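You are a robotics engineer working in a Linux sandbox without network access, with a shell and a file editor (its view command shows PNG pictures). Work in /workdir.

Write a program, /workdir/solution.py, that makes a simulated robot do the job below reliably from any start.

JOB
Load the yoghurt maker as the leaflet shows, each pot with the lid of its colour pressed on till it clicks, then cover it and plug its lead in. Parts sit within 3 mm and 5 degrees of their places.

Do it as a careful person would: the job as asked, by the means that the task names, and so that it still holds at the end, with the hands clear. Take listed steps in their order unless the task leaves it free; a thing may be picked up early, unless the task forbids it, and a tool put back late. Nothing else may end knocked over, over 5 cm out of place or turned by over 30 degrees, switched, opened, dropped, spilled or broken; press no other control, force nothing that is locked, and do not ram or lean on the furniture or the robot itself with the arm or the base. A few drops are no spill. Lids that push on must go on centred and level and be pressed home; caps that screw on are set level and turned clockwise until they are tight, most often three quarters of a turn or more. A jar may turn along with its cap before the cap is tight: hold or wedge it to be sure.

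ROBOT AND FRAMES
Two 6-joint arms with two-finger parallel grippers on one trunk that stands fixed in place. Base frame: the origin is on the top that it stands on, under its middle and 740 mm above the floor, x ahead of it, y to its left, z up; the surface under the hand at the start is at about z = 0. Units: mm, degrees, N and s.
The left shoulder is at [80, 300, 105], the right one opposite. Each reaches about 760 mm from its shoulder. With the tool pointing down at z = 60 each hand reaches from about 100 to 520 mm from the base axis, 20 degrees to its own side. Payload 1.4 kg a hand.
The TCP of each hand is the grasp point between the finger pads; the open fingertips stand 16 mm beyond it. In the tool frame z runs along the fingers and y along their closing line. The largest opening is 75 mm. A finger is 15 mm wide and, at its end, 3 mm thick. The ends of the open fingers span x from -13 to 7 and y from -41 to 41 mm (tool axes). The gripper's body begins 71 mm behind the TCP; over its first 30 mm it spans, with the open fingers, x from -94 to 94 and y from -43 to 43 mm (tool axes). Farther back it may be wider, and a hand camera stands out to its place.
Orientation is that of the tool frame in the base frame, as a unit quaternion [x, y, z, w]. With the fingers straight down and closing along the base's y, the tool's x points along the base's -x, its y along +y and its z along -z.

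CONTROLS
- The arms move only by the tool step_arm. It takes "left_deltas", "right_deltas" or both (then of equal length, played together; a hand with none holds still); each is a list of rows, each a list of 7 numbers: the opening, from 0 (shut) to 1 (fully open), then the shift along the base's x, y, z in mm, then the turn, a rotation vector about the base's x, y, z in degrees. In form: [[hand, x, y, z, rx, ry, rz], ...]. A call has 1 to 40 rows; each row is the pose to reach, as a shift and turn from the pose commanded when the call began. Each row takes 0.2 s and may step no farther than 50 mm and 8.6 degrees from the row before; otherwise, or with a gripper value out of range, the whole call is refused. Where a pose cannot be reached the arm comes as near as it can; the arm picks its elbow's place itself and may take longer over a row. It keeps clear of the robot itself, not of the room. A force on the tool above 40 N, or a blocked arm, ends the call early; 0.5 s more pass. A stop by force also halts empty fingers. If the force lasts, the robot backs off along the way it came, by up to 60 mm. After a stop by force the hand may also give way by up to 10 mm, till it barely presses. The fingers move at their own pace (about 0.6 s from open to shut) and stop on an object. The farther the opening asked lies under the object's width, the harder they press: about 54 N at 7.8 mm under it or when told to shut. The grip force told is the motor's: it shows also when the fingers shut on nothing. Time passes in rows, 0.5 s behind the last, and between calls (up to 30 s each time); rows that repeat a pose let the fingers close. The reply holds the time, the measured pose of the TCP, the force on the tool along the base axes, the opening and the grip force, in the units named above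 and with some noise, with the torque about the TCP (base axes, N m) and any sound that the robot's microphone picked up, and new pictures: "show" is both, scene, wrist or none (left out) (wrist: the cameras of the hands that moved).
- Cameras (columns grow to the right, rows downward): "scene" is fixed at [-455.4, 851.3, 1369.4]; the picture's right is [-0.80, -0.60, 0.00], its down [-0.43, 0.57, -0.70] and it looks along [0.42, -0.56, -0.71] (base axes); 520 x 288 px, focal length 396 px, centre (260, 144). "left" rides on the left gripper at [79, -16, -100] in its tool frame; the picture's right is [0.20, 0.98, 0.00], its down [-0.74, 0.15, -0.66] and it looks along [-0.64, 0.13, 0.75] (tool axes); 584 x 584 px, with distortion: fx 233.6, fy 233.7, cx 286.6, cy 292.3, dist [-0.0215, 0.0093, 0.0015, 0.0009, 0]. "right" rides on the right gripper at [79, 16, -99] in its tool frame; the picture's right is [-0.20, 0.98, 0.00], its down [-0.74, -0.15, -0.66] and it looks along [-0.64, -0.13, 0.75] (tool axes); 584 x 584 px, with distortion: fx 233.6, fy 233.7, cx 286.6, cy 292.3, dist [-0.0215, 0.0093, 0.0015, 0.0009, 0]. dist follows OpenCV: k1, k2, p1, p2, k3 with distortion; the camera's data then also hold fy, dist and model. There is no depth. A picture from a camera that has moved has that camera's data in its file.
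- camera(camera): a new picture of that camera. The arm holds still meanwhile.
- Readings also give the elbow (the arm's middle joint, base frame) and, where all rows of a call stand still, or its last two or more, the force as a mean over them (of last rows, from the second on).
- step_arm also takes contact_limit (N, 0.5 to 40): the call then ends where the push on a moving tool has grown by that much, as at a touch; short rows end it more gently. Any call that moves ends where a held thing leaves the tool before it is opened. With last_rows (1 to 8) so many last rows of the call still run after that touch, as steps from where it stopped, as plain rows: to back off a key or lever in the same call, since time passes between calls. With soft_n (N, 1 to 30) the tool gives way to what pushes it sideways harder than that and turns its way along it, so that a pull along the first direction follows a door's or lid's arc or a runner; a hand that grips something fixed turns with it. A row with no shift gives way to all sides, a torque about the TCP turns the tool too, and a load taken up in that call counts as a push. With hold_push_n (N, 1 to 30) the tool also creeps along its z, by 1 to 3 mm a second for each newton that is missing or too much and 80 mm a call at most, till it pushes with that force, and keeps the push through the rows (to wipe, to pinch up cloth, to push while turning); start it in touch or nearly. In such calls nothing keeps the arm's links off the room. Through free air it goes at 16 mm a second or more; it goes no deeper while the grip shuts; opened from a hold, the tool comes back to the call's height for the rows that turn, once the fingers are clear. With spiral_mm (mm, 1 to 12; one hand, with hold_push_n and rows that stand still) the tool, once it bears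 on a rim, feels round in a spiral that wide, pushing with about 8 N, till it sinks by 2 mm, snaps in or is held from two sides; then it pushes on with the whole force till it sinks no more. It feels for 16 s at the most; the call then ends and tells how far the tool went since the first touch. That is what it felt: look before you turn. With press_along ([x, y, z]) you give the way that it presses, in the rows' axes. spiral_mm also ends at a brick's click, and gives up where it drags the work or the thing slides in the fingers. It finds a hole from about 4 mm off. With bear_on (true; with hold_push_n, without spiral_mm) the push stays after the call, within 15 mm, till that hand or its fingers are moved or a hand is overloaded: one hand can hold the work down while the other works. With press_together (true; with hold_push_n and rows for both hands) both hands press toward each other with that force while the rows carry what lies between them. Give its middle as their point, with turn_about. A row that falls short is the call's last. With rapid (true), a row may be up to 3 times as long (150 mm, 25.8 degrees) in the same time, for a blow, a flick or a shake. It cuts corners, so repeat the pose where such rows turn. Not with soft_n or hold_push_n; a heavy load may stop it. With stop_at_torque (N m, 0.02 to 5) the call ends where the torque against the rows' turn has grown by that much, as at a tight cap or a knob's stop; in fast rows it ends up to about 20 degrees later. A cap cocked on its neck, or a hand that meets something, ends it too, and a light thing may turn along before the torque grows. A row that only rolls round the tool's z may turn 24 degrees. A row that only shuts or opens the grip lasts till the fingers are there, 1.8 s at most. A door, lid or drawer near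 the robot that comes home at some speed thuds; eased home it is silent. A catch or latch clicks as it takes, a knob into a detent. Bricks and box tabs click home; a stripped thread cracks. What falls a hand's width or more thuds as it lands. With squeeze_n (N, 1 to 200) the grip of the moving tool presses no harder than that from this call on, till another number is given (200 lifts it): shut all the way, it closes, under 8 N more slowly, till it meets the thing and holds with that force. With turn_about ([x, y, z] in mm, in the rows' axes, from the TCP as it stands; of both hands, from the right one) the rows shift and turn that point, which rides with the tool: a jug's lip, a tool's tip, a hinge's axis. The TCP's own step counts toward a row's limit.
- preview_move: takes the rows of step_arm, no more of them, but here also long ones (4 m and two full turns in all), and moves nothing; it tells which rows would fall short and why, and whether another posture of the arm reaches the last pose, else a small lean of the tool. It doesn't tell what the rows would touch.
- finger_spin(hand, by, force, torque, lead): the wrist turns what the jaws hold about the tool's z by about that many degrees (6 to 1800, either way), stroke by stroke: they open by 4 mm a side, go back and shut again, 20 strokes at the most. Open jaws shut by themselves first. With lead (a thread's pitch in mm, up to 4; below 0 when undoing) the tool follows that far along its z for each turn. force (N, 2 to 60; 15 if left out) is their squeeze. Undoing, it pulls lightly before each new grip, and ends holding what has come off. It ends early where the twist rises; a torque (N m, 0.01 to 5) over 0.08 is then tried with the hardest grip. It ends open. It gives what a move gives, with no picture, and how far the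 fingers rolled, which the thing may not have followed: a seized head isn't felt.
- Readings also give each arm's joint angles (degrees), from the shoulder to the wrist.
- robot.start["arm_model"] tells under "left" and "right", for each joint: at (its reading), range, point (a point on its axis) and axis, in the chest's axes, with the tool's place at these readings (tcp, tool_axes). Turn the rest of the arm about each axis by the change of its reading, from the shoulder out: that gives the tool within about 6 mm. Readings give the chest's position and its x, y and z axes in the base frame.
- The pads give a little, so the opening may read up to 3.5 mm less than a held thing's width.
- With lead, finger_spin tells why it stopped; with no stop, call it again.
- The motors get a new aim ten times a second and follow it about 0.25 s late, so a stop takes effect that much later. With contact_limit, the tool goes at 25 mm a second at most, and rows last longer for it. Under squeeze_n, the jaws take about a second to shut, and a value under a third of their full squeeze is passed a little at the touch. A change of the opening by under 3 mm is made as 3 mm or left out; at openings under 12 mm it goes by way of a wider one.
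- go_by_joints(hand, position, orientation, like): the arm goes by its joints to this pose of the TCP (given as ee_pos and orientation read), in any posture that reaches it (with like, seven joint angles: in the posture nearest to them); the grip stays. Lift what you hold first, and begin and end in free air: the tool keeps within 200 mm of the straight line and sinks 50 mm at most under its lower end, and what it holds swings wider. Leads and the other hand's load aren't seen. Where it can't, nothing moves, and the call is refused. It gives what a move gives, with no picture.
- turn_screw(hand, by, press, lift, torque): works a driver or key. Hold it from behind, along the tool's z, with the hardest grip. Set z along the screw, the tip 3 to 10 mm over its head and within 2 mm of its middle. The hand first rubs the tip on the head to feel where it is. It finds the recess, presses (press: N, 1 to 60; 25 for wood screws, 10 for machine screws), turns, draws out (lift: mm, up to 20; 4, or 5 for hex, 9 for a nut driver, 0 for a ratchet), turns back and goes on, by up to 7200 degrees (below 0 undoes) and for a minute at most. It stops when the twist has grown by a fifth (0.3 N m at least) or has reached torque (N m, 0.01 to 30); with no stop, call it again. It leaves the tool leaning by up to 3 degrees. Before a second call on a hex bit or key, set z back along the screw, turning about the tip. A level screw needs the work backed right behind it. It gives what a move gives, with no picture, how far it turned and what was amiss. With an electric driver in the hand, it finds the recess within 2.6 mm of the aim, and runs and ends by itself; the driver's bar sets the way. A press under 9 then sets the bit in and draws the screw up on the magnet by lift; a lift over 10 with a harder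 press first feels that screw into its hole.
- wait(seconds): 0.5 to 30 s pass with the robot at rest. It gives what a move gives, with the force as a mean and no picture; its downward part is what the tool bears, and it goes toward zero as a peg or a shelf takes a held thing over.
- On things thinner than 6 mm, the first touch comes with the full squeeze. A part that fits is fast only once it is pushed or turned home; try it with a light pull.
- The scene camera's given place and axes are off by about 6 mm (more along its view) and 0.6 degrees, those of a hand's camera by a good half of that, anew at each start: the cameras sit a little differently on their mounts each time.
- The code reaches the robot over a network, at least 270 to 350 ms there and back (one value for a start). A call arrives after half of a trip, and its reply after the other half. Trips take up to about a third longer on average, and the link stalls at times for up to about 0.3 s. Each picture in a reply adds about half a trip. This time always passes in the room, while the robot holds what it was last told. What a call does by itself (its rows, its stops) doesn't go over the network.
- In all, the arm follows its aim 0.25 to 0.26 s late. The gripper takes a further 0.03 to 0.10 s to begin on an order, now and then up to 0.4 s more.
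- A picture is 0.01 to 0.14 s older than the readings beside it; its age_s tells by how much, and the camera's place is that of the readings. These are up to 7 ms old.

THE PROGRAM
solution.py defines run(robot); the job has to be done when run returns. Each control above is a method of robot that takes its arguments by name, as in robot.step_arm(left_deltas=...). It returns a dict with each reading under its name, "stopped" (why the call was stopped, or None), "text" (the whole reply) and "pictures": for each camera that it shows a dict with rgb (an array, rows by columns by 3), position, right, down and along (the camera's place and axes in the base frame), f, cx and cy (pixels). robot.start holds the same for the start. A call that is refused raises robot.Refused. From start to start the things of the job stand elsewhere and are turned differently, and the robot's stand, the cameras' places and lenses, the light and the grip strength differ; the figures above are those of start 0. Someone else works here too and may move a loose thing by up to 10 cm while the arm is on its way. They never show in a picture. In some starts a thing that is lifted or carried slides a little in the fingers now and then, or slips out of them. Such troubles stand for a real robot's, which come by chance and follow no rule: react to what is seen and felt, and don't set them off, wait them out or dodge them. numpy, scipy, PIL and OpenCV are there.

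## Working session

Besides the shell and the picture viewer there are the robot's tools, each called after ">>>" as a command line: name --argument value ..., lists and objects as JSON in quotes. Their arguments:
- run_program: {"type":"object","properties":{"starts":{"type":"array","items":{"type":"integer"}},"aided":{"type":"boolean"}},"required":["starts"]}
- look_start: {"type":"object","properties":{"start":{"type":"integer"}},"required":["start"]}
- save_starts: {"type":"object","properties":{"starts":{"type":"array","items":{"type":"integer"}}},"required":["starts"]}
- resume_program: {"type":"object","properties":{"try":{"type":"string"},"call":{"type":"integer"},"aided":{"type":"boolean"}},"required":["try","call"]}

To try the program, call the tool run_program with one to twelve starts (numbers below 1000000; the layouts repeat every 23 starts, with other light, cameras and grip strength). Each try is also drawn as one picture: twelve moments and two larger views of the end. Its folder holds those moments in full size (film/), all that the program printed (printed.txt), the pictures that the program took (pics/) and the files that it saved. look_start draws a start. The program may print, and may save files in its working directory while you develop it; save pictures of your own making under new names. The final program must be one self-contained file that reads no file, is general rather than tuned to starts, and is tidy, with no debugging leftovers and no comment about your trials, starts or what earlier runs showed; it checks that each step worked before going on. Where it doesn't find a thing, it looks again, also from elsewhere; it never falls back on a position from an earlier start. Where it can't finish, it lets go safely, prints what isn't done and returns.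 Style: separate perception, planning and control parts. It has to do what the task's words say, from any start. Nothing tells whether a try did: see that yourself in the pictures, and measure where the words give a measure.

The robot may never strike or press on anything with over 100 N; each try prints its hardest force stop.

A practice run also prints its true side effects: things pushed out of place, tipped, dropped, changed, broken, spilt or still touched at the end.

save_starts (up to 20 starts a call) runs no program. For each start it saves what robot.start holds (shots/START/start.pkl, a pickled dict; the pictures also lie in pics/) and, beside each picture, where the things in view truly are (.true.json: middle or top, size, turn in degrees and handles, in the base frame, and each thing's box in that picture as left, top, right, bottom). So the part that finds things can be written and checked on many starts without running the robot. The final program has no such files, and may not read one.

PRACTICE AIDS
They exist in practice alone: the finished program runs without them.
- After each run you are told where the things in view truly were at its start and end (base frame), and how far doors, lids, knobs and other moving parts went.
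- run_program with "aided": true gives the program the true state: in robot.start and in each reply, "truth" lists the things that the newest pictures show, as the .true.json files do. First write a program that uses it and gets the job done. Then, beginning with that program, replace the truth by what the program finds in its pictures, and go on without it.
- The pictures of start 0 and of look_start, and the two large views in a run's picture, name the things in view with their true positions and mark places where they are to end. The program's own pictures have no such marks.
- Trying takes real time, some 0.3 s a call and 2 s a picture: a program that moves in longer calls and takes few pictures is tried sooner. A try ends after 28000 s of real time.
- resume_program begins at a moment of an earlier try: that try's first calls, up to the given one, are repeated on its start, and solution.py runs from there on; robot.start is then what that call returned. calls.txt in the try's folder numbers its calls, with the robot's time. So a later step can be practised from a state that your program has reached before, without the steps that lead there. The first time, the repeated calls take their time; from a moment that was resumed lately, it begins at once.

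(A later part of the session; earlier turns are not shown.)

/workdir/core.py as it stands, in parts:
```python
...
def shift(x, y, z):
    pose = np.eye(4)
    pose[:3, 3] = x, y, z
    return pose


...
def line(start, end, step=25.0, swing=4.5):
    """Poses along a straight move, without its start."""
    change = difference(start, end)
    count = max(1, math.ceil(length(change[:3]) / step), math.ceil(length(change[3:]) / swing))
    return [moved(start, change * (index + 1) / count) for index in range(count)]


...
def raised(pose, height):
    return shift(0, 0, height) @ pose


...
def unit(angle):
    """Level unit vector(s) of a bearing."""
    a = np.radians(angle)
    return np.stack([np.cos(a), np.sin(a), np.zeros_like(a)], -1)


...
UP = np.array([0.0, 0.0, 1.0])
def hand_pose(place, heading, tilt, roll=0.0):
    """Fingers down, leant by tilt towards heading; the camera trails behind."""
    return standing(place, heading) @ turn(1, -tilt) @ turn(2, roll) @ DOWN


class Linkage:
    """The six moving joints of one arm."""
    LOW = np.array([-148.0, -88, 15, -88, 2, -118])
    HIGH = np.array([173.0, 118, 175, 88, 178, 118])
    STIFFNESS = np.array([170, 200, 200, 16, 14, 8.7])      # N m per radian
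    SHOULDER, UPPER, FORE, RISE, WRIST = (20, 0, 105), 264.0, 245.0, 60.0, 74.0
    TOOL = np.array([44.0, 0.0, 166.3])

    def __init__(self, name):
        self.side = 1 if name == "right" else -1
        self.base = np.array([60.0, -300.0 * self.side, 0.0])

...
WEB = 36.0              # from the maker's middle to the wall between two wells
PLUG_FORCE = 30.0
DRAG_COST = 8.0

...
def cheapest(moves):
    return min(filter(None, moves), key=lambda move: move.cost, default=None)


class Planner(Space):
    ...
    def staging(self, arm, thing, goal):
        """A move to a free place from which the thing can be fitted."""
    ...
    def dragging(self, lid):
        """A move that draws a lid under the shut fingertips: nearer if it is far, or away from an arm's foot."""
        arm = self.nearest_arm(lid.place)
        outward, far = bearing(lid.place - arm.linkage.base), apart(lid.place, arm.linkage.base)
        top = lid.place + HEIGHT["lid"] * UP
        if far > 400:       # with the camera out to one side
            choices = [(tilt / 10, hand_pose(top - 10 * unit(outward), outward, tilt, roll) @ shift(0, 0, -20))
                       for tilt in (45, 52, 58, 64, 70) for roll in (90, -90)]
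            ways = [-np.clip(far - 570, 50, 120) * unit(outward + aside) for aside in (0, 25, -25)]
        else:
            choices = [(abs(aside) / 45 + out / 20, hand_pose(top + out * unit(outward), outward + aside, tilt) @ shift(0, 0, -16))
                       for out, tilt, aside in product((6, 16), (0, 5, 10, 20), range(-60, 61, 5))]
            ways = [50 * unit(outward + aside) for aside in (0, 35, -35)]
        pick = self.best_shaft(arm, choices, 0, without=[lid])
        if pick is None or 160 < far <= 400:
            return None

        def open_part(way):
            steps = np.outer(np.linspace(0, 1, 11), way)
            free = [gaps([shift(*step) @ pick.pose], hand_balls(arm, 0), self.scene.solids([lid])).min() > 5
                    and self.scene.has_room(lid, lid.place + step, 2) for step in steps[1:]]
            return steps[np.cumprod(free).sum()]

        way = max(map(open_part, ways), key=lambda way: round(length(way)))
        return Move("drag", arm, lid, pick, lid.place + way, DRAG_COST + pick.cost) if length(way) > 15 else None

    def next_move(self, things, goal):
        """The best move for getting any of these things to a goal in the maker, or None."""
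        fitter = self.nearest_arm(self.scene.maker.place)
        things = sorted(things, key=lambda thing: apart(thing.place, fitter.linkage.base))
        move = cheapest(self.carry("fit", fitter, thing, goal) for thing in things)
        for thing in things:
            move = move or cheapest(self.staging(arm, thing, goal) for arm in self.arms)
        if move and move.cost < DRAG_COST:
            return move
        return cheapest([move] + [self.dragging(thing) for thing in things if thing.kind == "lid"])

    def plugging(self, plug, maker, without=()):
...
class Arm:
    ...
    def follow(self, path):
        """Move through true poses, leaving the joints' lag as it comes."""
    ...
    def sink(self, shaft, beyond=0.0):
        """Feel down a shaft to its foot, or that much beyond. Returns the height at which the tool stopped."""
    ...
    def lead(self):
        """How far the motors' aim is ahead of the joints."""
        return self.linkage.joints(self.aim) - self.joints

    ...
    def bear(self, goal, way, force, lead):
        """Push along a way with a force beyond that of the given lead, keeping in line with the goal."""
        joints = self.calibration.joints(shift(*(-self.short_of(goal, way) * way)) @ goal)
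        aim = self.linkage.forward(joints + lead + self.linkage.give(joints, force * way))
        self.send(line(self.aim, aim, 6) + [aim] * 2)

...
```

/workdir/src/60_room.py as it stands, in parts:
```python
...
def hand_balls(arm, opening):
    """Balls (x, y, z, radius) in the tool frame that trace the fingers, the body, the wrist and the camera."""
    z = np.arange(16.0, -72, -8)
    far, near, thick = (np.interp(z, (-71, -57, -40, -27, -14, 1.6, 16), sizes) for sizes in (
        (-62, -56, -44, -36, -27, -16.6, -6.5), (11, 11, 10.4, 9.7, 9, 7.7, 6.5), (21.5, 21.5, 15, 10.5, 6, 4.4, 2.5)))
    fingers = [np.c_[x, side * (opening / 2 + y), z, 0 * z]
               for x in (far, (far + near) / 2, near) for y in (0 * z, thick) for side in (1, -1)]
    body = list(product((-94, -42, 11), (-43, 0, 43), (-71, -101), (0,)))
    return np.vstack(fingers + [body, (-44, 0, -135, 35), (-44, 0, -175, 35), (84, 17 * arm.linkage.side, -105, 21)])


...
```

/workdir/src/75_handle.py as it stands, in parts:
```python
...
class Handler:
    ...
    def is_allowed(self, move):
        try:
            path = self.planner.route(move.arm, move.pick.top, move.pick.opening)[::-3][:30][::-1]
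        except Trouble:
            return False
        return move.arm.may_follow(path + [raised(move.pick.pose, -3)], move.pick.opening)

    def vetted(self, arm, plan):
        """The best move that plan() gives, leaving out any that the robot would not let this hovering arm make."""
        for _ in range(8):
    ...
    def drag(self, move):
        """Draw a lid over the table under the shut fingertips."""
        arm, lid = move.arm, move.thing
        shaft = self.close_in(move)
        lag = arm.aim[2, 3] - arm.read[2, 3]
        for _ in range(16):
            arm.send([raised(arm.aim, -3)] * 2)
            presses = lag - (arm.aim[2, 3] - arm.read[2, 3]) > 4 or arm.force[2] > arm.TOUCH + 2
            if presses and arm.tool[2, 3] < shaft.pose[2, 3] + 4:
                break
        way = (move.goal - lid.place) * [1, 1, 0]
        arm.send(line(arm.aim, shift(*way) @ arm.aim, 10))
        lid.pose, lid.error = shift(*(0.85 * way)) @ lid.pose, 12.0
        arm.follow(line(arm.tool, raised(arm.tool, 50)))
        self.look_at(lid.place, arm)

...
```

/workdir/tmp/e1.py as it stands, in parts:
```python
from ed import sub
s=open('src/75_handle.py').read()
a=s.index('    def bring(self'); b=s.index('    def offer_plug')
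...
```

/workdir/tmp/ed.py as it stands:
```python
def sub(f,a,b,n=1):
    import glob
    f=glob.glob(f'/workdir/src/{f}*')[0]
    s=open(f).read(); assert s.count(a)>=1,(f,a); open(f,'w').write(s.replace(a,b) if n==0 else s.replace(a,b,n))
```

View /workdir/tmp/a.png

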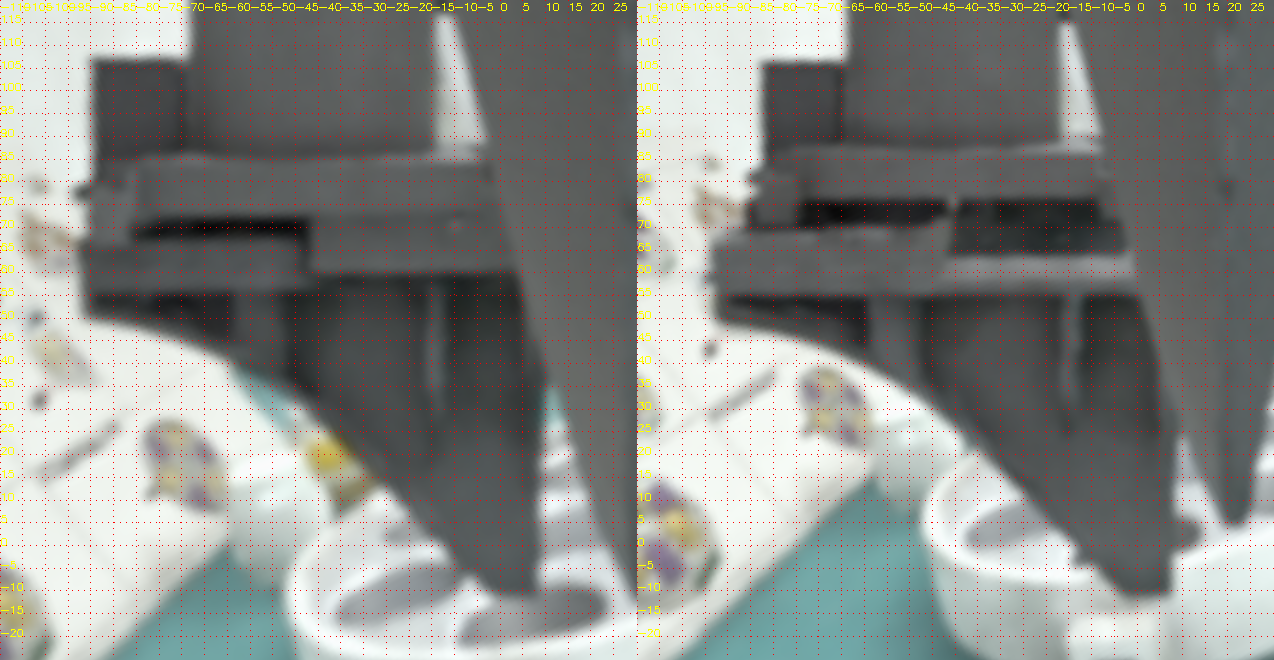

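```bash
cd /workdir && cat > tmp/e3.py <<'EOF'
from ed import sub
s=open('src/60_room.py').read()
a=s.index('    z = np.arange(16.0, -72, -8)'); b=s.index('    return np.vstack(fingers + [body')
s=s[:a]+'''    z, far, near, thick = np.transpose([
        (16, -6.5, 6.5, 2.5), (8, -12, 7, 3.5), (0, -18, 8, 4.5), (-8, -24, 8.5, 5.5), (-16, -31, 9, 7), (-24, -38, 9.5, 9.5),
        (-32, -47, 10, 12), (-40, -59, 10.5, 15), (-46, -72, 10.5, 17), (-52, -93, 11, 20), (-71, -93, 11, 21.5)])
    fingers = [np.c_[x, side * (opening / 2 + y), z, 0 * z]
               for x in np.linspace(far, near, 4) for y in (0 * z, thick) for side in (1, -1)]
    body = list(product((-94, -42, 11), (-43, 0, 43), (-58, -101), (0,)))
'''+s[b:]
open('src/60_room.py','w').write(s)
sub('20','''    LOW = np.array([-148.0, -88, 15, -88, 2, -118])
''','''    LOW = np.array([-148.0, -88, 25, -88, 2, -118])     # the readings of a straighter elbow are not to be trusted
''')
s=open('src/75_handle.py').read()
a=s.index('        lag = arm.aim[2, 3] - arm.read[2, 3]'); b=s.index('        arm.follow(line(arm.tool, raised(arm.tool, 50)))')
s=s[:a]+'''        lead, way = arm.lead(), (move.goal - lid.place) * [1, 1, 0]
        arm.sink(shaft)
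        for pose in [shaft.pose] * 2 + line(shaft.pose, shift(*way) @ shaft.pose, 10):
            arm.bear(pose, -UP, DRAG_FORCE, lead)
        arm.bear(pose, -UP, 0, lead)
        lid.pose, lid.error = shift(*(0.85 * way)) @ lid.pose, 12.0
'''+s[b:]
open('src/75_handle.py','w').write(s)
sub('65','''PLUG_FORCE = 30.0
DRAG_COST = 8.0''','''PLUG_FORCE, DRAG_FORCE = 30.0, 7.0
EASY_COST, STAGE_COST, DRAG_COST = 8.0, 2.0, 11.0''')
sub('65','''            choices = [(tilt / 10, hand_pose(top - 10 * unit(outward), outward, tilt, roll) @ shift(0, 0, -20))
                       for tilt in (45, 52, 58, 64, 70) for roll in (90, -90)]
            ways = [-np.clip(far - 570, 50, 120) * unit(outward + aside) for aside in (0, 25, -25)]''','''            choices = [(tilt / 10 - out / 10, hand_pose(top + out * unit(outward), outward, tilt, roll) @ shift(0, 0, -18))
                       for out, tilt, roll in product((16, 0), (45, 52, 58, 64, 70), (90, -90))]
            ways = [-np.clip(far - 600, 40, 70) * unit(outward + aside) for aside in (0, 25, -25)]''')
sub('65','''        for thing in things:
            move = move or cheapest(self.staging(arm, thing, goal) for arm in self.arms)
        if move and move.cost < DRAG_COST:
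            return move
        return cheapest([move] + [self.dragging(thing) for thing in things if thing.kind == "lid"])''','''        for thing in things:
            if move and move.cost < EASY_COST:
                break
            move = cheapest([move, thing.kind == "lid" and self.dragging(thing)]
                            + [self.staging(arm, thing, goal) for arm in self.arms])
        return move''')
sub('65','''                return move
        return None

    def dragging''','''                return replace(move, cost=move.cost + STAGE_COST)
        return None

    def dragging''')
EOF
PYTHONPATH=tmp python3 tmp/e3.py; (OFF=12,0,0 ./py tmp/p0.py 13 14 21 15 0 1 2 3 4 5 6 7 & OFF=12,0,0 ./py tmp/p0.py 22 9 8 10 11 12 16 17 18 19 20; wait)
```

```text
13 turn15 s0.0 15 15 15 25 15 15 20 | 40 15 15 D40 15 15 D40(8) | l72>20 | plug l t5/-53 c7.4 10s
22 turn10 s0.0 15 15 15 15 30 30 | DD40(8) 10 20 40 15 15 20 | l72>20 | plug l t5/-43 c6.9 12s
9 turn10 s0.0 15 15 15 35 15 15 20 | 15 25 20 40 15 30 D40(7) | l68>20 | plug l t5/-43 c6.9 9s
14 turn15 s0.0 15 15 10 25 15 15 20 | 35 15 45(7) D40(7) 15 20 15 | l64>20 | plug l t5/-53 c7.4 12s
21 turn25 s0.5 35 15 15 25 15 15 20 | 30 15 15 45(11) 15 15 DD40 | NONE:covergreen[array([825., 287.])] | plug l t5/-52 c13.3 10s
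8 turn100 s0.0 s0.0 s0.0 35 15 15 20 15 15 15 | l15>15 15 15 10 35 0(8) | 35 | plug r t3/-38 c4.1 30s
15 turn0 20 15 20 25 15 20 25 | 10 15 15 15 15 20 5(8) | 40 | plug r t3/-38 c3.6 20s
0 turn-100 s0.0 s0.0 s0.0 15 15 15 25 15 15 25 | 15 15 10 30(7) 15 15 35 | 35 | plug r t3/-38 c3.1 19s
10 turn0 15 30 30 5 15 15 15 | 45 15 15 20 15 15 15 | 35 | plug r t3/-38 c3.6 23s
1 turn0 15 15 20 25 15 15 20 | 15 15 15 20 15 5 20 | 40 | plug r t3/-38 c3.6 19s
11 turn0 20 15 25 r45>10 15 15 15 | 15 15 25 l15>15 15 10 10 | 40 | plug r t3/-38 c3.6 19s
2 turn0 15 15 10 15 15 20 15 | 15 15 15 15 25 35 40(7) | 40 | plug r t3/-38 c3.6 11s
12 turn-150 s0.0 s0.0 s0.0 s0.0 20 15 10 35 15 15 20 | 15 15 15 20 15 15 35 | 25 | plug l t3/-36 c4.3 15s
3 turn0 15 15 20 25 15 15 10 | 15 15 15 35 15 45 D40 | 40 | plug r t3/-38 c3.6 14s
16 turn0 10 15 10 25 15 15 15 | 15 15 15 15 15 20 30 | 45 | plug r t3/-38 c3.6 14s
4 turn0 5 15 30 30 15 15 15 | 15 15 15 35 15 15 15 | 45 | plug r t3/-38 c3.6 13s
17 turn0 10 15 15 15 15 15 10 | 15 15 15 15 15 30 35 | 40 | plug r t3/-38 c3.6 13s
5 turn0 15 15 15 15 15 20 10 | 15 15 15 35 15 15 15 | 45 | plug r t3/-38 c3.6 19s
18 turn0 15 15 10 30 15 15 15 | 15 15 15 15 15 15 30 | 40 | plug r t5/-45 c4.0 14s
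19 turn0 15 15 15 25 15 15 25 | 15 15 20 5 15 20 35 | 35 | plug r t3/-38 c3.6 17s
6 turn-110 s0.0 s0.0 s0.0 20 15 10 30 15 15 15 | 35 15 15 15 20 20 15 | 40 | plug r t3/-38 c3.3 23s
7 turn15 s0.0 25 15 15 15 15 15 15 | 45 25 45 40(8) 15 15 20 | l64>20 | plug l t5/-53 c7.4 11s
20 turn0 15 15 15 25 15 15 10 | 15 15 20 30 15 15 l15>15 | 35 | plug r t5/-45 c4.0 20s
```

```bash
cd /workdir && ls && wc -l src/*
```

```text
ba0.py
build.py
core.py
dev0.py
dev1.py
exp
explib.py
kin0.py
mk
mont.py
pics
py
refine.py
runs
shots
solution.py
src
start0
tmp
trc
   22 src/10_head.py
  166 src/20_geometry.py
  224 src/30_view.py
  198 src/40_shapes.py
  207 src/45_find.py
   94 src/50_calibrate.py
  168 src/55_scene.py
  206 src/60_room.py
  193 src/65_plan.py
  144 src/70_control.py
  298 src/75_handle.py
  186 src/80_job.py
 2106 total
```

```bash
cd /workdir && cat src/60_room.py src/65_plan.py
```

```text
# =============================================================================
# Planning: the room that a hand needs
# =============================================================================

MAST = [(0, 0, 56, 48), (0, 0, 30, 900)]        # upright cylinders: x, y, radius, top
MAST_GUARD = [(0, 0, 56, 62), (0, 0, 42, 900)]  # what the robot keeps hands out of
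JOINT_MARGIN, LEAST_GAP = 4.0, 1.5


def hand_balls(arm, opening):
    """Balls (x, y, z, radius) in the tool frame that trace the fingers, the body, the wrist and the camera."""
    z, far, near, thick = np.transpose([
        (16, -6.5, 6.5, 2.5), (8, -12, 7, 3.5), (0, -18, 8, 4.5), (-8, -24, 8.5, 5.5), (-16, -31, 9, 7), (-24, -38, 9.5, 9.5),
        (-32, -47, 10, 12), (-40, -59, 10.5, 15), (-46, -72, 10.5, 17), (-52, -93, 11, 20), (-71, -93, 11, 21.5)])
    fingers = [np.c_[x, side * (opening / 2 + y), z, 0 * z]
               for x in np.linspace(far, near, 4) for y in (0 * z, thick) for side in (1, -1)]
    body = list(product((-94, -42, 11), (-43, 0, 43), (-58, -101), (0,)))
    return np.vstack(fingers + [body, (-44, 0, -135, 35), (-44, 0, -175, 35), (84, 17 * arm.linkage.side, -105, 21)])


def load_balls(load):
    """Points round the foot of a held thing, in the tool frame. The wide cover may hang a good deal lower."""
    if load is None:
        return np.zeros((0, 4))
    return np.c_[apply(load.pose, rings((RADIUS[load.kind],), -25 * (load.kind == "cover"))), np.zeros(16)]


def gaps(poses, balls, solids):
    """For each upright cylinder, how near the balls come to it in these tool poses."""
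    solids = np.array(solids, float)
    if not len(poses) or not len(balls):
        return np.full(len(solids), np.inf)
    points = np.vstack([apply(pose, balls[:, :3]) for pose in poses])[:, None]
    aside = np.hypot(points[..., 0] - solids[:, 0], points[..., 1] - solids[:, 1]) - solids[:, 2]
    above = points[..., 2] - solids[:, 3]
    distance = np.where((aside > 0) & (above > 0), np.hypot(aside, above), np.maximum(aside, above))
    return (distance - np.tile(balls[:, 3], len(poses))[:, None]).min(0)


def arm_rods(linkage, joints):
    """Rods (end, end, radius) round an arm's base plate, shoulder and upper arm, which the robot keeps hands out of."""
    shoulder = linkage.frames(joints)[0]
    joint, elbow = apply(shoulder, [(0, 0, 0), (0, 0, linkage.UPPER)])
    return [(linkage.base + (0, -77, 26), linkage.base + (0, 77, 26), 45), (linkage.base + (0, 0, 85), joint, 54),
            (joint, elbow, 48)]


def rod_gap(points, sizes, start, end, radius):
    along = np.clip((points - start) @ (end - start) / length(end - start) ** 2, 0, 1)
    return (np.linalg.norm(points - start - np.outer(along, end - start), axis=1) - sizes).min() - radius


@dataclass
class Shaft:
    """The way up from a working pose to the height of travel."""
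    pose: np.ndarray
    offsets: np.ndarray     # shifts of the pose, by growing height
    cost: float = 0.0
    opening: float = FULL_OPENING   # of the fingers, for which there is room in it

    def at(self, height):
        x, y = (np.interp(height, self.offsets[:, 2], self.offsets[:, axis]) for axis in (0, 1))
        return shift(x, y, height) @ self.pose

    @property
    def height(self):
        return self.offsets[-1, 2]

    @property
    def top(self):
        return self.at(self.height)

    def between(self, start, end):
        """Poses from one height to another."""
        return [self.at(height) for height in np.linspace(start, end, 2 + int(abs(end - start) / 20))]


def shaft_over(arm, pose, balls, ceiling, margin=JOINT_MARGIN):
    """Straight up till all balls are over the ceiling, but drawn in where the reach ends. None if there is no way."""
    rise = max(0.0, ceiling - (apply(pose, balls[:, :3])[:, 2] - balls[:, 3]).min())
    inward = unit(bearing(arm.linkage.base - pose[:3, 3]))
    offsets, pull = [], 0.0
    for height in np.linspace(0, rise, 1 + math.ceil(rise / 12)):
        while arm.calibration.room(shift(*(height * UP + pull * inward)) @ pose) < margin:
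            pull += 4
            if pull > 1.4 * height:
                return None
        offsets.append(height * UP + pull * inward)
    return Shaft(pose, np.array(offsets))


def stance(arm, swing, radius, z, tilt):
    """A pose that faces away from the arm's foot."""
    return hand_pose(arm.linkage.base + radius * unit(swing) + z * UP, swing, tilt)


def rest_pose(arm):
    return stance(arm, -60 * arm.linkage.side, 190, 175, 3)


class Space:
    """Finds free ways for one hand among the things of a scene, while the other arm rests."""

    def __init__(self, scene, arms):
        self.scene, self.arms = scene, arms
        self.shunned = []       # moves that have turned out not to work

    @property
    def ceiling(self):
        """The height over which hands and loads travel."""
        return max([118.0] + [solid[3] + 22 for solid in self.scene.solids()])

    def body_gap(self, arm, poses, balls):
        """How near the hand comes to the mast and the arms' feet, and the arm to the mast, as the robot reckons it."""
        resting = [rod for other in self.arms if other is not arm
                   for rod in arm_rods(other.linkage, other.linkage.joints(rest_pose(other)))]
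        found = [99.0]
        for pose in poses:
            wrist = apply(pose, -Linkage.TOOL) * [1, 1, 0]
            found.append(rod_gap(np.zeros((1, 3)), MAST_GUARD[1][2], arm.linkage.base, wrist, 25))
            if pose[0, 3] < 310:
                joints = arm.calibration.joints(pose)
                read = arm.linkage.forward(joints)
                points = apply(read, balls[:, :3])
                found += [rod_gap(points, 0.4 * balls[:, 3], *rod) for rod in resting + arm_rods(arm.linkage, joints)]
                found.append(gaps([read], balls, MAST_GUARD).min())
        return min(found)

    def failures(self, arm, pose, opening):
        """How often a grip like this one has turned out not to work."""
        changes = (difference(pose, move.pick.pose) for move in self.shunned if (move.arm, move.pick.opening) == (arm, opening))
        return sum(length(change[:3]) < 15 and length(change[3:]) < 7 for change in changes)

    def best_shaft(self, arm, choices, opening, without=(), load=None, floor=0.0):
        """Of (cost, pose) choices, the shaft that costs least once tight spots count too; None if all are blocked."""
        hand, carried, ceiling = hand_balls(arm, opening), load_balls(load), self.ceiling
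        solids = self.scene.solids(without) + MAST + [(0, 0, 9999, floor)]
        best = None
        for cost, pose in sorted(choices, key=lambda choice: choice[0]):
            if best and cost >= best.cost:
                break
            shaft = shaft_over(arm, pose, np.vstack([hand, carried]), ceiling)
            if shaft is None:
                continue
            poses = [shift(*offset) @ pose for offset in shaft.offsets]
            drawn_in = [pose for pose, offset in zip(poses, shaft.offsets) if offset[:2].any()]
            free = np.minimum(gaps(poses, hand, solids), gaps(drawn_in, carried, solids) - 4)
            body = self.body_gap(arm, poses, hand) if free.min() >= LEAST_GAP else 0.0
            if body >= LEAST_GAP:
                tightness = (np.maximum(1 - free / 12, 0) ** 2).sum() + 2 * max(0.0, 1 - body / 25) ** 2
                shaft.opening = opening
                shaft.cost = (cost + 3 * tightness + length(shaft.offsets[-1, :2]) / 40
                              + 2 * max(0.0, 1 - arm.calibration.room(pose) / 20) + 6 * self.failures(arm, pose, opening))
                best = min(best or shaft, shaft, key=lambda shaft: shaft.cost)
        return best

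    def way_up(self, arm, balls):
        """From where the tool is to the height of travel."""
        shaft = shaft_over(arm, arm.tool, balls, self.ceiling, min(1.0, arm.calibration.room(arm.tool)))
        return shaft.between(0, shaft.height) if shaft else line(arm.tool, raised(arm.tool, 80))

    def route(self, arm, end, opening, load=None):
        """Up, round the arm's foot where nothing is in the way, and on to a pose at the height of travel."""
        balls = np.vstack([hand_balls(arm, opening), load_balls(load)])
        base, up = arm.linkage.base, self.way_up(arm, balls)
        start, solids = up[-1], self.scene.solids() + MAST
        least_room = min(0.0, arm.calibration.room(start), arm.calibration.room(end)) - 2

        def free(poses):
            return np.r_[gaps(poses, balls, solids), self.body_gap(arm, poses, balls)]

        @cache
        def is_open(one, other, wanted):
            path = sweep(base, stops[one], stops[other])
            return (min(map(arm.calibration.room, path)) > least_room
                    and (free(path) > np.minimum(at_ends - 3, wanted)).all())

        at_ends, (stops, detours) = free([start, end]), self.detours(arm, start, end)
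        for wanted, detour in product((10.0, 1.0), detours):
            legs = list(zip([0, *detour], [*detour, 1]))
            if all(is_open(*leg, wanted) for leg in legs):
                return up + [pose for one, other in legs for pose in sweep(base, stops[one], stops[other])]
        raise Trouble(f"the {arm.name} hand finds no free way")

    @staticmethod
    def detours(arm, start, end):
        """Poses to pass through, beginning with start and end, and lists of their numbers to try in turn."""
        base, stops = arm.linkage.base, [start, end]
        swings, radii = zip(*((bearing(pose[:3, 3] - base), apart(pose[:3, 3], base)) for pose in stops))

        def numbered(poses):
            stops.extend(poses)
            return list(range(len(stops) - len(poses), len(stops)))

        def beside(pose, swing, radius):
            steps = [(other - radius) * unit(swing) for other in (min(*radii, 450), 300, 210)]
            return [shift(*step) @ pose for step in steps + [90 * unit(angle) for angle in (0, 50, -50)]]

        leaving, arriving = (numbered(beside(*one)) for one in zip((start, end), swings, radii))
        height, tilt = max(start[2, 3], end[2, 3]), (lean(start @ DOWN) + lean(end @ DOWN)) / 2
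        middles = numbered([stance(arm, np.mean(swings), radius, height, tilt) for radius in (np.mean(radii), 300, 210)])
        direct = [[]] if apart(start[:3, 3], end[:3, 3]) < 80 else []
        pairs = sorted(product(leaving, arriving), key=sum)
        return stops, (direct + [list(pair) for pair in zip(leaving[:3], arriving)] + [[middle] for middle in middles]
                       + [[one, *middle, other] for middle in [[]] + [[one] for one in middles] for one, other in pairs])

# =============================================================================
# Planning: grips and moves
# =============================================================================

@dataclass
class Grip:
    height: float       # over the thing's foot
    width: float
    approach: float     # the opening on the way to it
    release: float      # the opening that lets it go
    fitting_tilt: float  # the most that the hand may lean when it fits the thing into the maker


GRIPS = {"pot": Grip(39, 53.3, 75, 64, 35), "lid": Grip(12.5, 54.4, 75, 66, 45), "cover": Grip(77, 31, 60, 55, 45),
         "plug": Grip(10, 18.9, 45, 40, 5), "maker": Grip(36, 20.7, 40, 40, 10)}
TILTS = (15, 10, 20, 5, 25, 0, 30, 35, 40, 45, 50, 55, 60, 64, 68, 72, 76, 79)
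WEB = 36.0              # from the maker's middle to the wall between two wells
PLUG_FORCE, DRAG_FORCE = 30.0, 7.0
EASY_COST, STAGE_COST, DRAG_COST = 8.0, 2.0, 11.0


def grip_pose(kind, tilt):
    """The tool in the frame of a thing that it grips, heading along x. A level hand holds by its very tips."""
    level = max(0.0, tilt - 55) / 20
    return hand_pose((GRIPS[kind].height + 4 * level) * UP, 0, tilt) @ shift(0, 0, -9 - 4 * level)


@dataclass
class Move:
    """What to do with a thing next: "fit" it into the maker, "stage" it nearer, or "drag" it into reach."""
    action: str
    arm: object
    thing: Thing
    pick: Shaft
    goal: np.ndarray
    cost: float


def cheapest(moves):
    return min(filter(None, moves), key=lambda move: move.cost, default=None)


class Planner(Space):
    """Chooses arms, grips and places."""

    def shun(self, move):
        self.shunned.append(move)

    def nearest_arm(self, place):
        return min(self.arms, key=lambda arm: apart(arm.linkage.base, place))

    def site(self, arm, place, grip, opening, **options):
        """The best shaft to a round thing's place, from any side."""
        outward, step = bearing(place - arm.linkage.base), 5 if apart(place, arm.linkage.base) < 160 else 15
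        choices = [(abs(aside) / 45, standing(place, outward + aside) @ grip) for aside in range(-90, 91, step)]
        return self.best_shaft(arm, choices, opening, **options)

    def drop_site(self, arm, load, place, without=()):
        """The best shaft down which a held thing, posed in the tool frame, gets to a place."""
        return self.site(arm, place, inverse(load.pose), GRIPS[load.kind].release, load=load, without=without)

    def carry(self, action, arm, thing, goal, original=None):
        """The best way for one arm to take a thing to a goal in one grip, or None."""
        best, sizes = None, GRIPS[thing.kind]
        for opening, tilt in product((sizes.approach, sizes.release), TILTS):
            cost = abs(tilt - 14) / 10 + 2 * (opening < sizes.approach)
            if action == "fit" and tilt > sizes.fitting_tilt or best and cost >= best.cost:
                continue
            grip = grip_pose(thing.kind, tilt)
            pick = self.site(arm, thing.place, grip, opening, without=[original], floor=thing.place[2])
            drop = pick and self.drop_site(arm, replace(thing, pose=inverse(grip)), goal, [thing, original])
            if drop:
                best = cheapest([best, Move(action, arm, thing, pick, goal, cost + pick.cost + drop.cost)])
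        return best

    def spots(self, thing, arm):
        """Free places, the handiest for this arm and for the one at the maker first."""
        fitter = self.nearest_arm(self.scene.maker.place)

        def cost(spot):
            ranges = [apart(spot, one.linkage.base) for one in (arm, fitter)]
            return (sum(max(0, 260 - far) * 3 + max(0, far - 330) for far in ranges)
                    + 3 * max(0.0, 170 - length(spot)) + 0.2 * apart(spot, thing.place))

        spread = []
        for spot in sorted(self.scene.free_spots(thing), key=cost):
            if len(spread) < 12 and all(apart(spot, other) > 40 for other in spread):
                spread.append(spot)
        return spread

    def staging(self, arm, thing, goal):
        """A move to a free place from which the thing can be fitted."""
        fitter = self.nearest_arm(self.scene.maker.place)
        if not self.carry("stage", arm, thing, thing.place):
            return None
        for spot in self.spots(thing, arm):
            move = self.carry("stage", arm, thing, spot)
            if move and self.carry("fit", fitter, replace(thing, pose=standing(spot)), goal, thing):
                return replace(move, cost=move.cost + STAGE_COST)
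        return None

    def dragging(self, lid):
        """A move that draws a lid under the shut fingertips: nearer if it is far, or away from an arm's foot."""
        arm = self.nearest_arm(lid.place)
        outward, far = bearing(lid.place - arm.linkage.base), apart(lid.place, arm.linkage.base)
        top = lid.place + HEIGHT["lid"] * UP
        if far > 400:       # with the camera out to one side
            choices = [(tilt / 10 - out / 10, hand_pose(top + out * unit(outward), outward, tilt, roll) @ shift(0, 0, -18))
                       for out, tilt, roll in product((16, 0), (45, 52, 58, 64, 70), (90, -90))]
            ways = [-np.clip(far - 600, 40, 70) * unit(outward + aside) for aside in (0, 25, -25)]
        else:
            choices = [(abs(aside) / 45 + out / 20, hand_pose(top + out * unit(outward), outward + aside, tilt) @ shift(0, 0, -16))
                       for out, tilt, aside in product((6, 16), (0, 5, 10, 20), range(-60, 61, 5))]
            ways = [50 * unit(outward + aside) for aside in (0, 35, -35)]
        pick = self.best_shaft(arm, choices, 0, without=[lid])
        if pick is None or 160 < far <= 400:
            return None

        def open_part(way):
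            steps = np.outer(np.linspace(0, 1, 11), way)
            free = [gaps([shift(*step) @ pick.pose], hand_balls(arm, 0), self.scene.solids([lid])).min() > 5
                    and self.scene.has_room(lid, lid.place + step, 2) for step in steps[1:]]
            return steps[np.cumprod(free).sum()]

        way = max(map(open_part, ways), key=lambda way: round(length(way)))
        return Move("drag", arm, lid, pick, lid.place + way, DRAG_COST + pick.cost) if length(way) > 15 else None

    def next_move(self, things, goal):
        """The best move for getting any of these things to a goal in the maker, or None."""
        fitter = self.nearest_arm(self.scene.maker.place)
        things = sorted(things, key=lambda thing: apart(thing.place, fitter.linkage.base))
        move = cheapest(self.carry("fit", fitter, thing, goal) for thing in things)
        for thing in things:
            if move and move.cost < EASY_COST:
                break
            move = cheapest([move, thing.kind == "lid" and self.dragging(thing)]
                            + [self.staging(arm, thing, goal) for arm in self.arms])
        return move

    def plugging(self, plug, maker, without=()):
        """The best grip for taking the plug to the socket of a maker in this pose and pushing it home, or None.

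        The hand heads towards the lead, so that its camera looks down on the socket.
        """
        seat = maker @ PLUG_SEAT
        tail, anchor = apply(seat, (-70, 0, 0)), apply(plug.pose, (-450, 0, 0))
        if crosses_cylinder(anchor - maker[:3, 3], tail[None] - maker[:3, 3], RADIUS["maker"] + 10, 99).any():
            return None
        strain = (max(0.0, apart(tail, anchor) - 420) / 15 + (apart(seat[:3, 3], plug.place) / 120) ** 4
                  + (wrap(bearing(seat[:, 0]) - bearing(plug.pose[:, 0])) / 90) ** 2)
        moves = []
        for arm, tilt in product(self.arms, (0, 3, GRIPS["plug"].fitting_tilt)):
            grip = turn(2, 180) @ grip_pose("plug", tilt)
            joints = arm.calibration.joints(seat @ grip)
            room = min(arm.linkage.room(joints + arm.linkage.give(joints, PLUG_FORCE * seat[:3, 0])),
                       *(arm.calibration.room(seat @ shift(*offset) @ grip) for offset in ((0, 0, 0), (-30, 0, 25))))
            pick = room > 1 and self.best_shaft(arm, [(0.0, plug.pose @ grip)], GRIPS["plug"].approach, without,
                                                floor=plug.place[2])
            if pick:
                cost = strain + pick.cost + tilt / 10 + 2 * max(0.0, 1 - room / 10)
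                moves.append(Move("fit", arm, plug, pick, seat[:3, 3], cost))
        return cheapest(moves)

    def maker_turn(self, plug):
        """By how much to turn the maker for the plug to reach its socket; not at all if that will do."""
        options = [(move.cost + abs(angle) / 90 + 2 * bool(angle), angle) for angle in range(-180, 181, 5)
                   for move in [self.plugging(plug, self.scene.maker.pose @ turn(2, angle), self.scene.loose)] if move]
        if not options:
            raise Trouble("there is no way to get the plug into the socket")
        return min(options)[1]

    def stroke(self, angle):
        """A grip on a wall between two wells by which the empty maker can be turned that far."""
        maker = self.scene.maker
        arm, choices = self.nearest_arm(maker.place), []
        for wall, side, tilt in product(range(0, 360, 60), (90, -90), (0, 5, 10)):
            grip = turn(2, wall) @ standing((WEB, 0, 0), side) @ grip_pose("maker", tilt)
            end = maker.pose @ turn(2, angle) @ grip
            if shaft_over(arm, end, hand_balls(arm, 40), self.ceiling):
                choices.append((tilt / 10 + 2 * max(0.0, 1 - arm.calibration.room(end) / 20), maker.pose @ grip))
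        pick = self.best_shaft(arm, choices, GRIPS["maker"].approach, without=[maker])
        if pick is None:
            raise Trouble("there is no way to take hold of the maker")
        return Move("turn", arm, maker, pick, maker.place, pick.cost)

    def lookout(self, place, arm=None):
        """An arm, and a pose from which its camera has a near look at a place."""
        arm = arm or self.nearest_arm(place)
        radius = float(np.clip(apart(place, arm.linkage.base) - 70, 190, 560))
        tilt = np.interp(radius, (300, 560), (15, 48))
        return arm, stance(arm, bearing(place - arm.linkage.base), radius, self.ceiling + 70, tilt)
```

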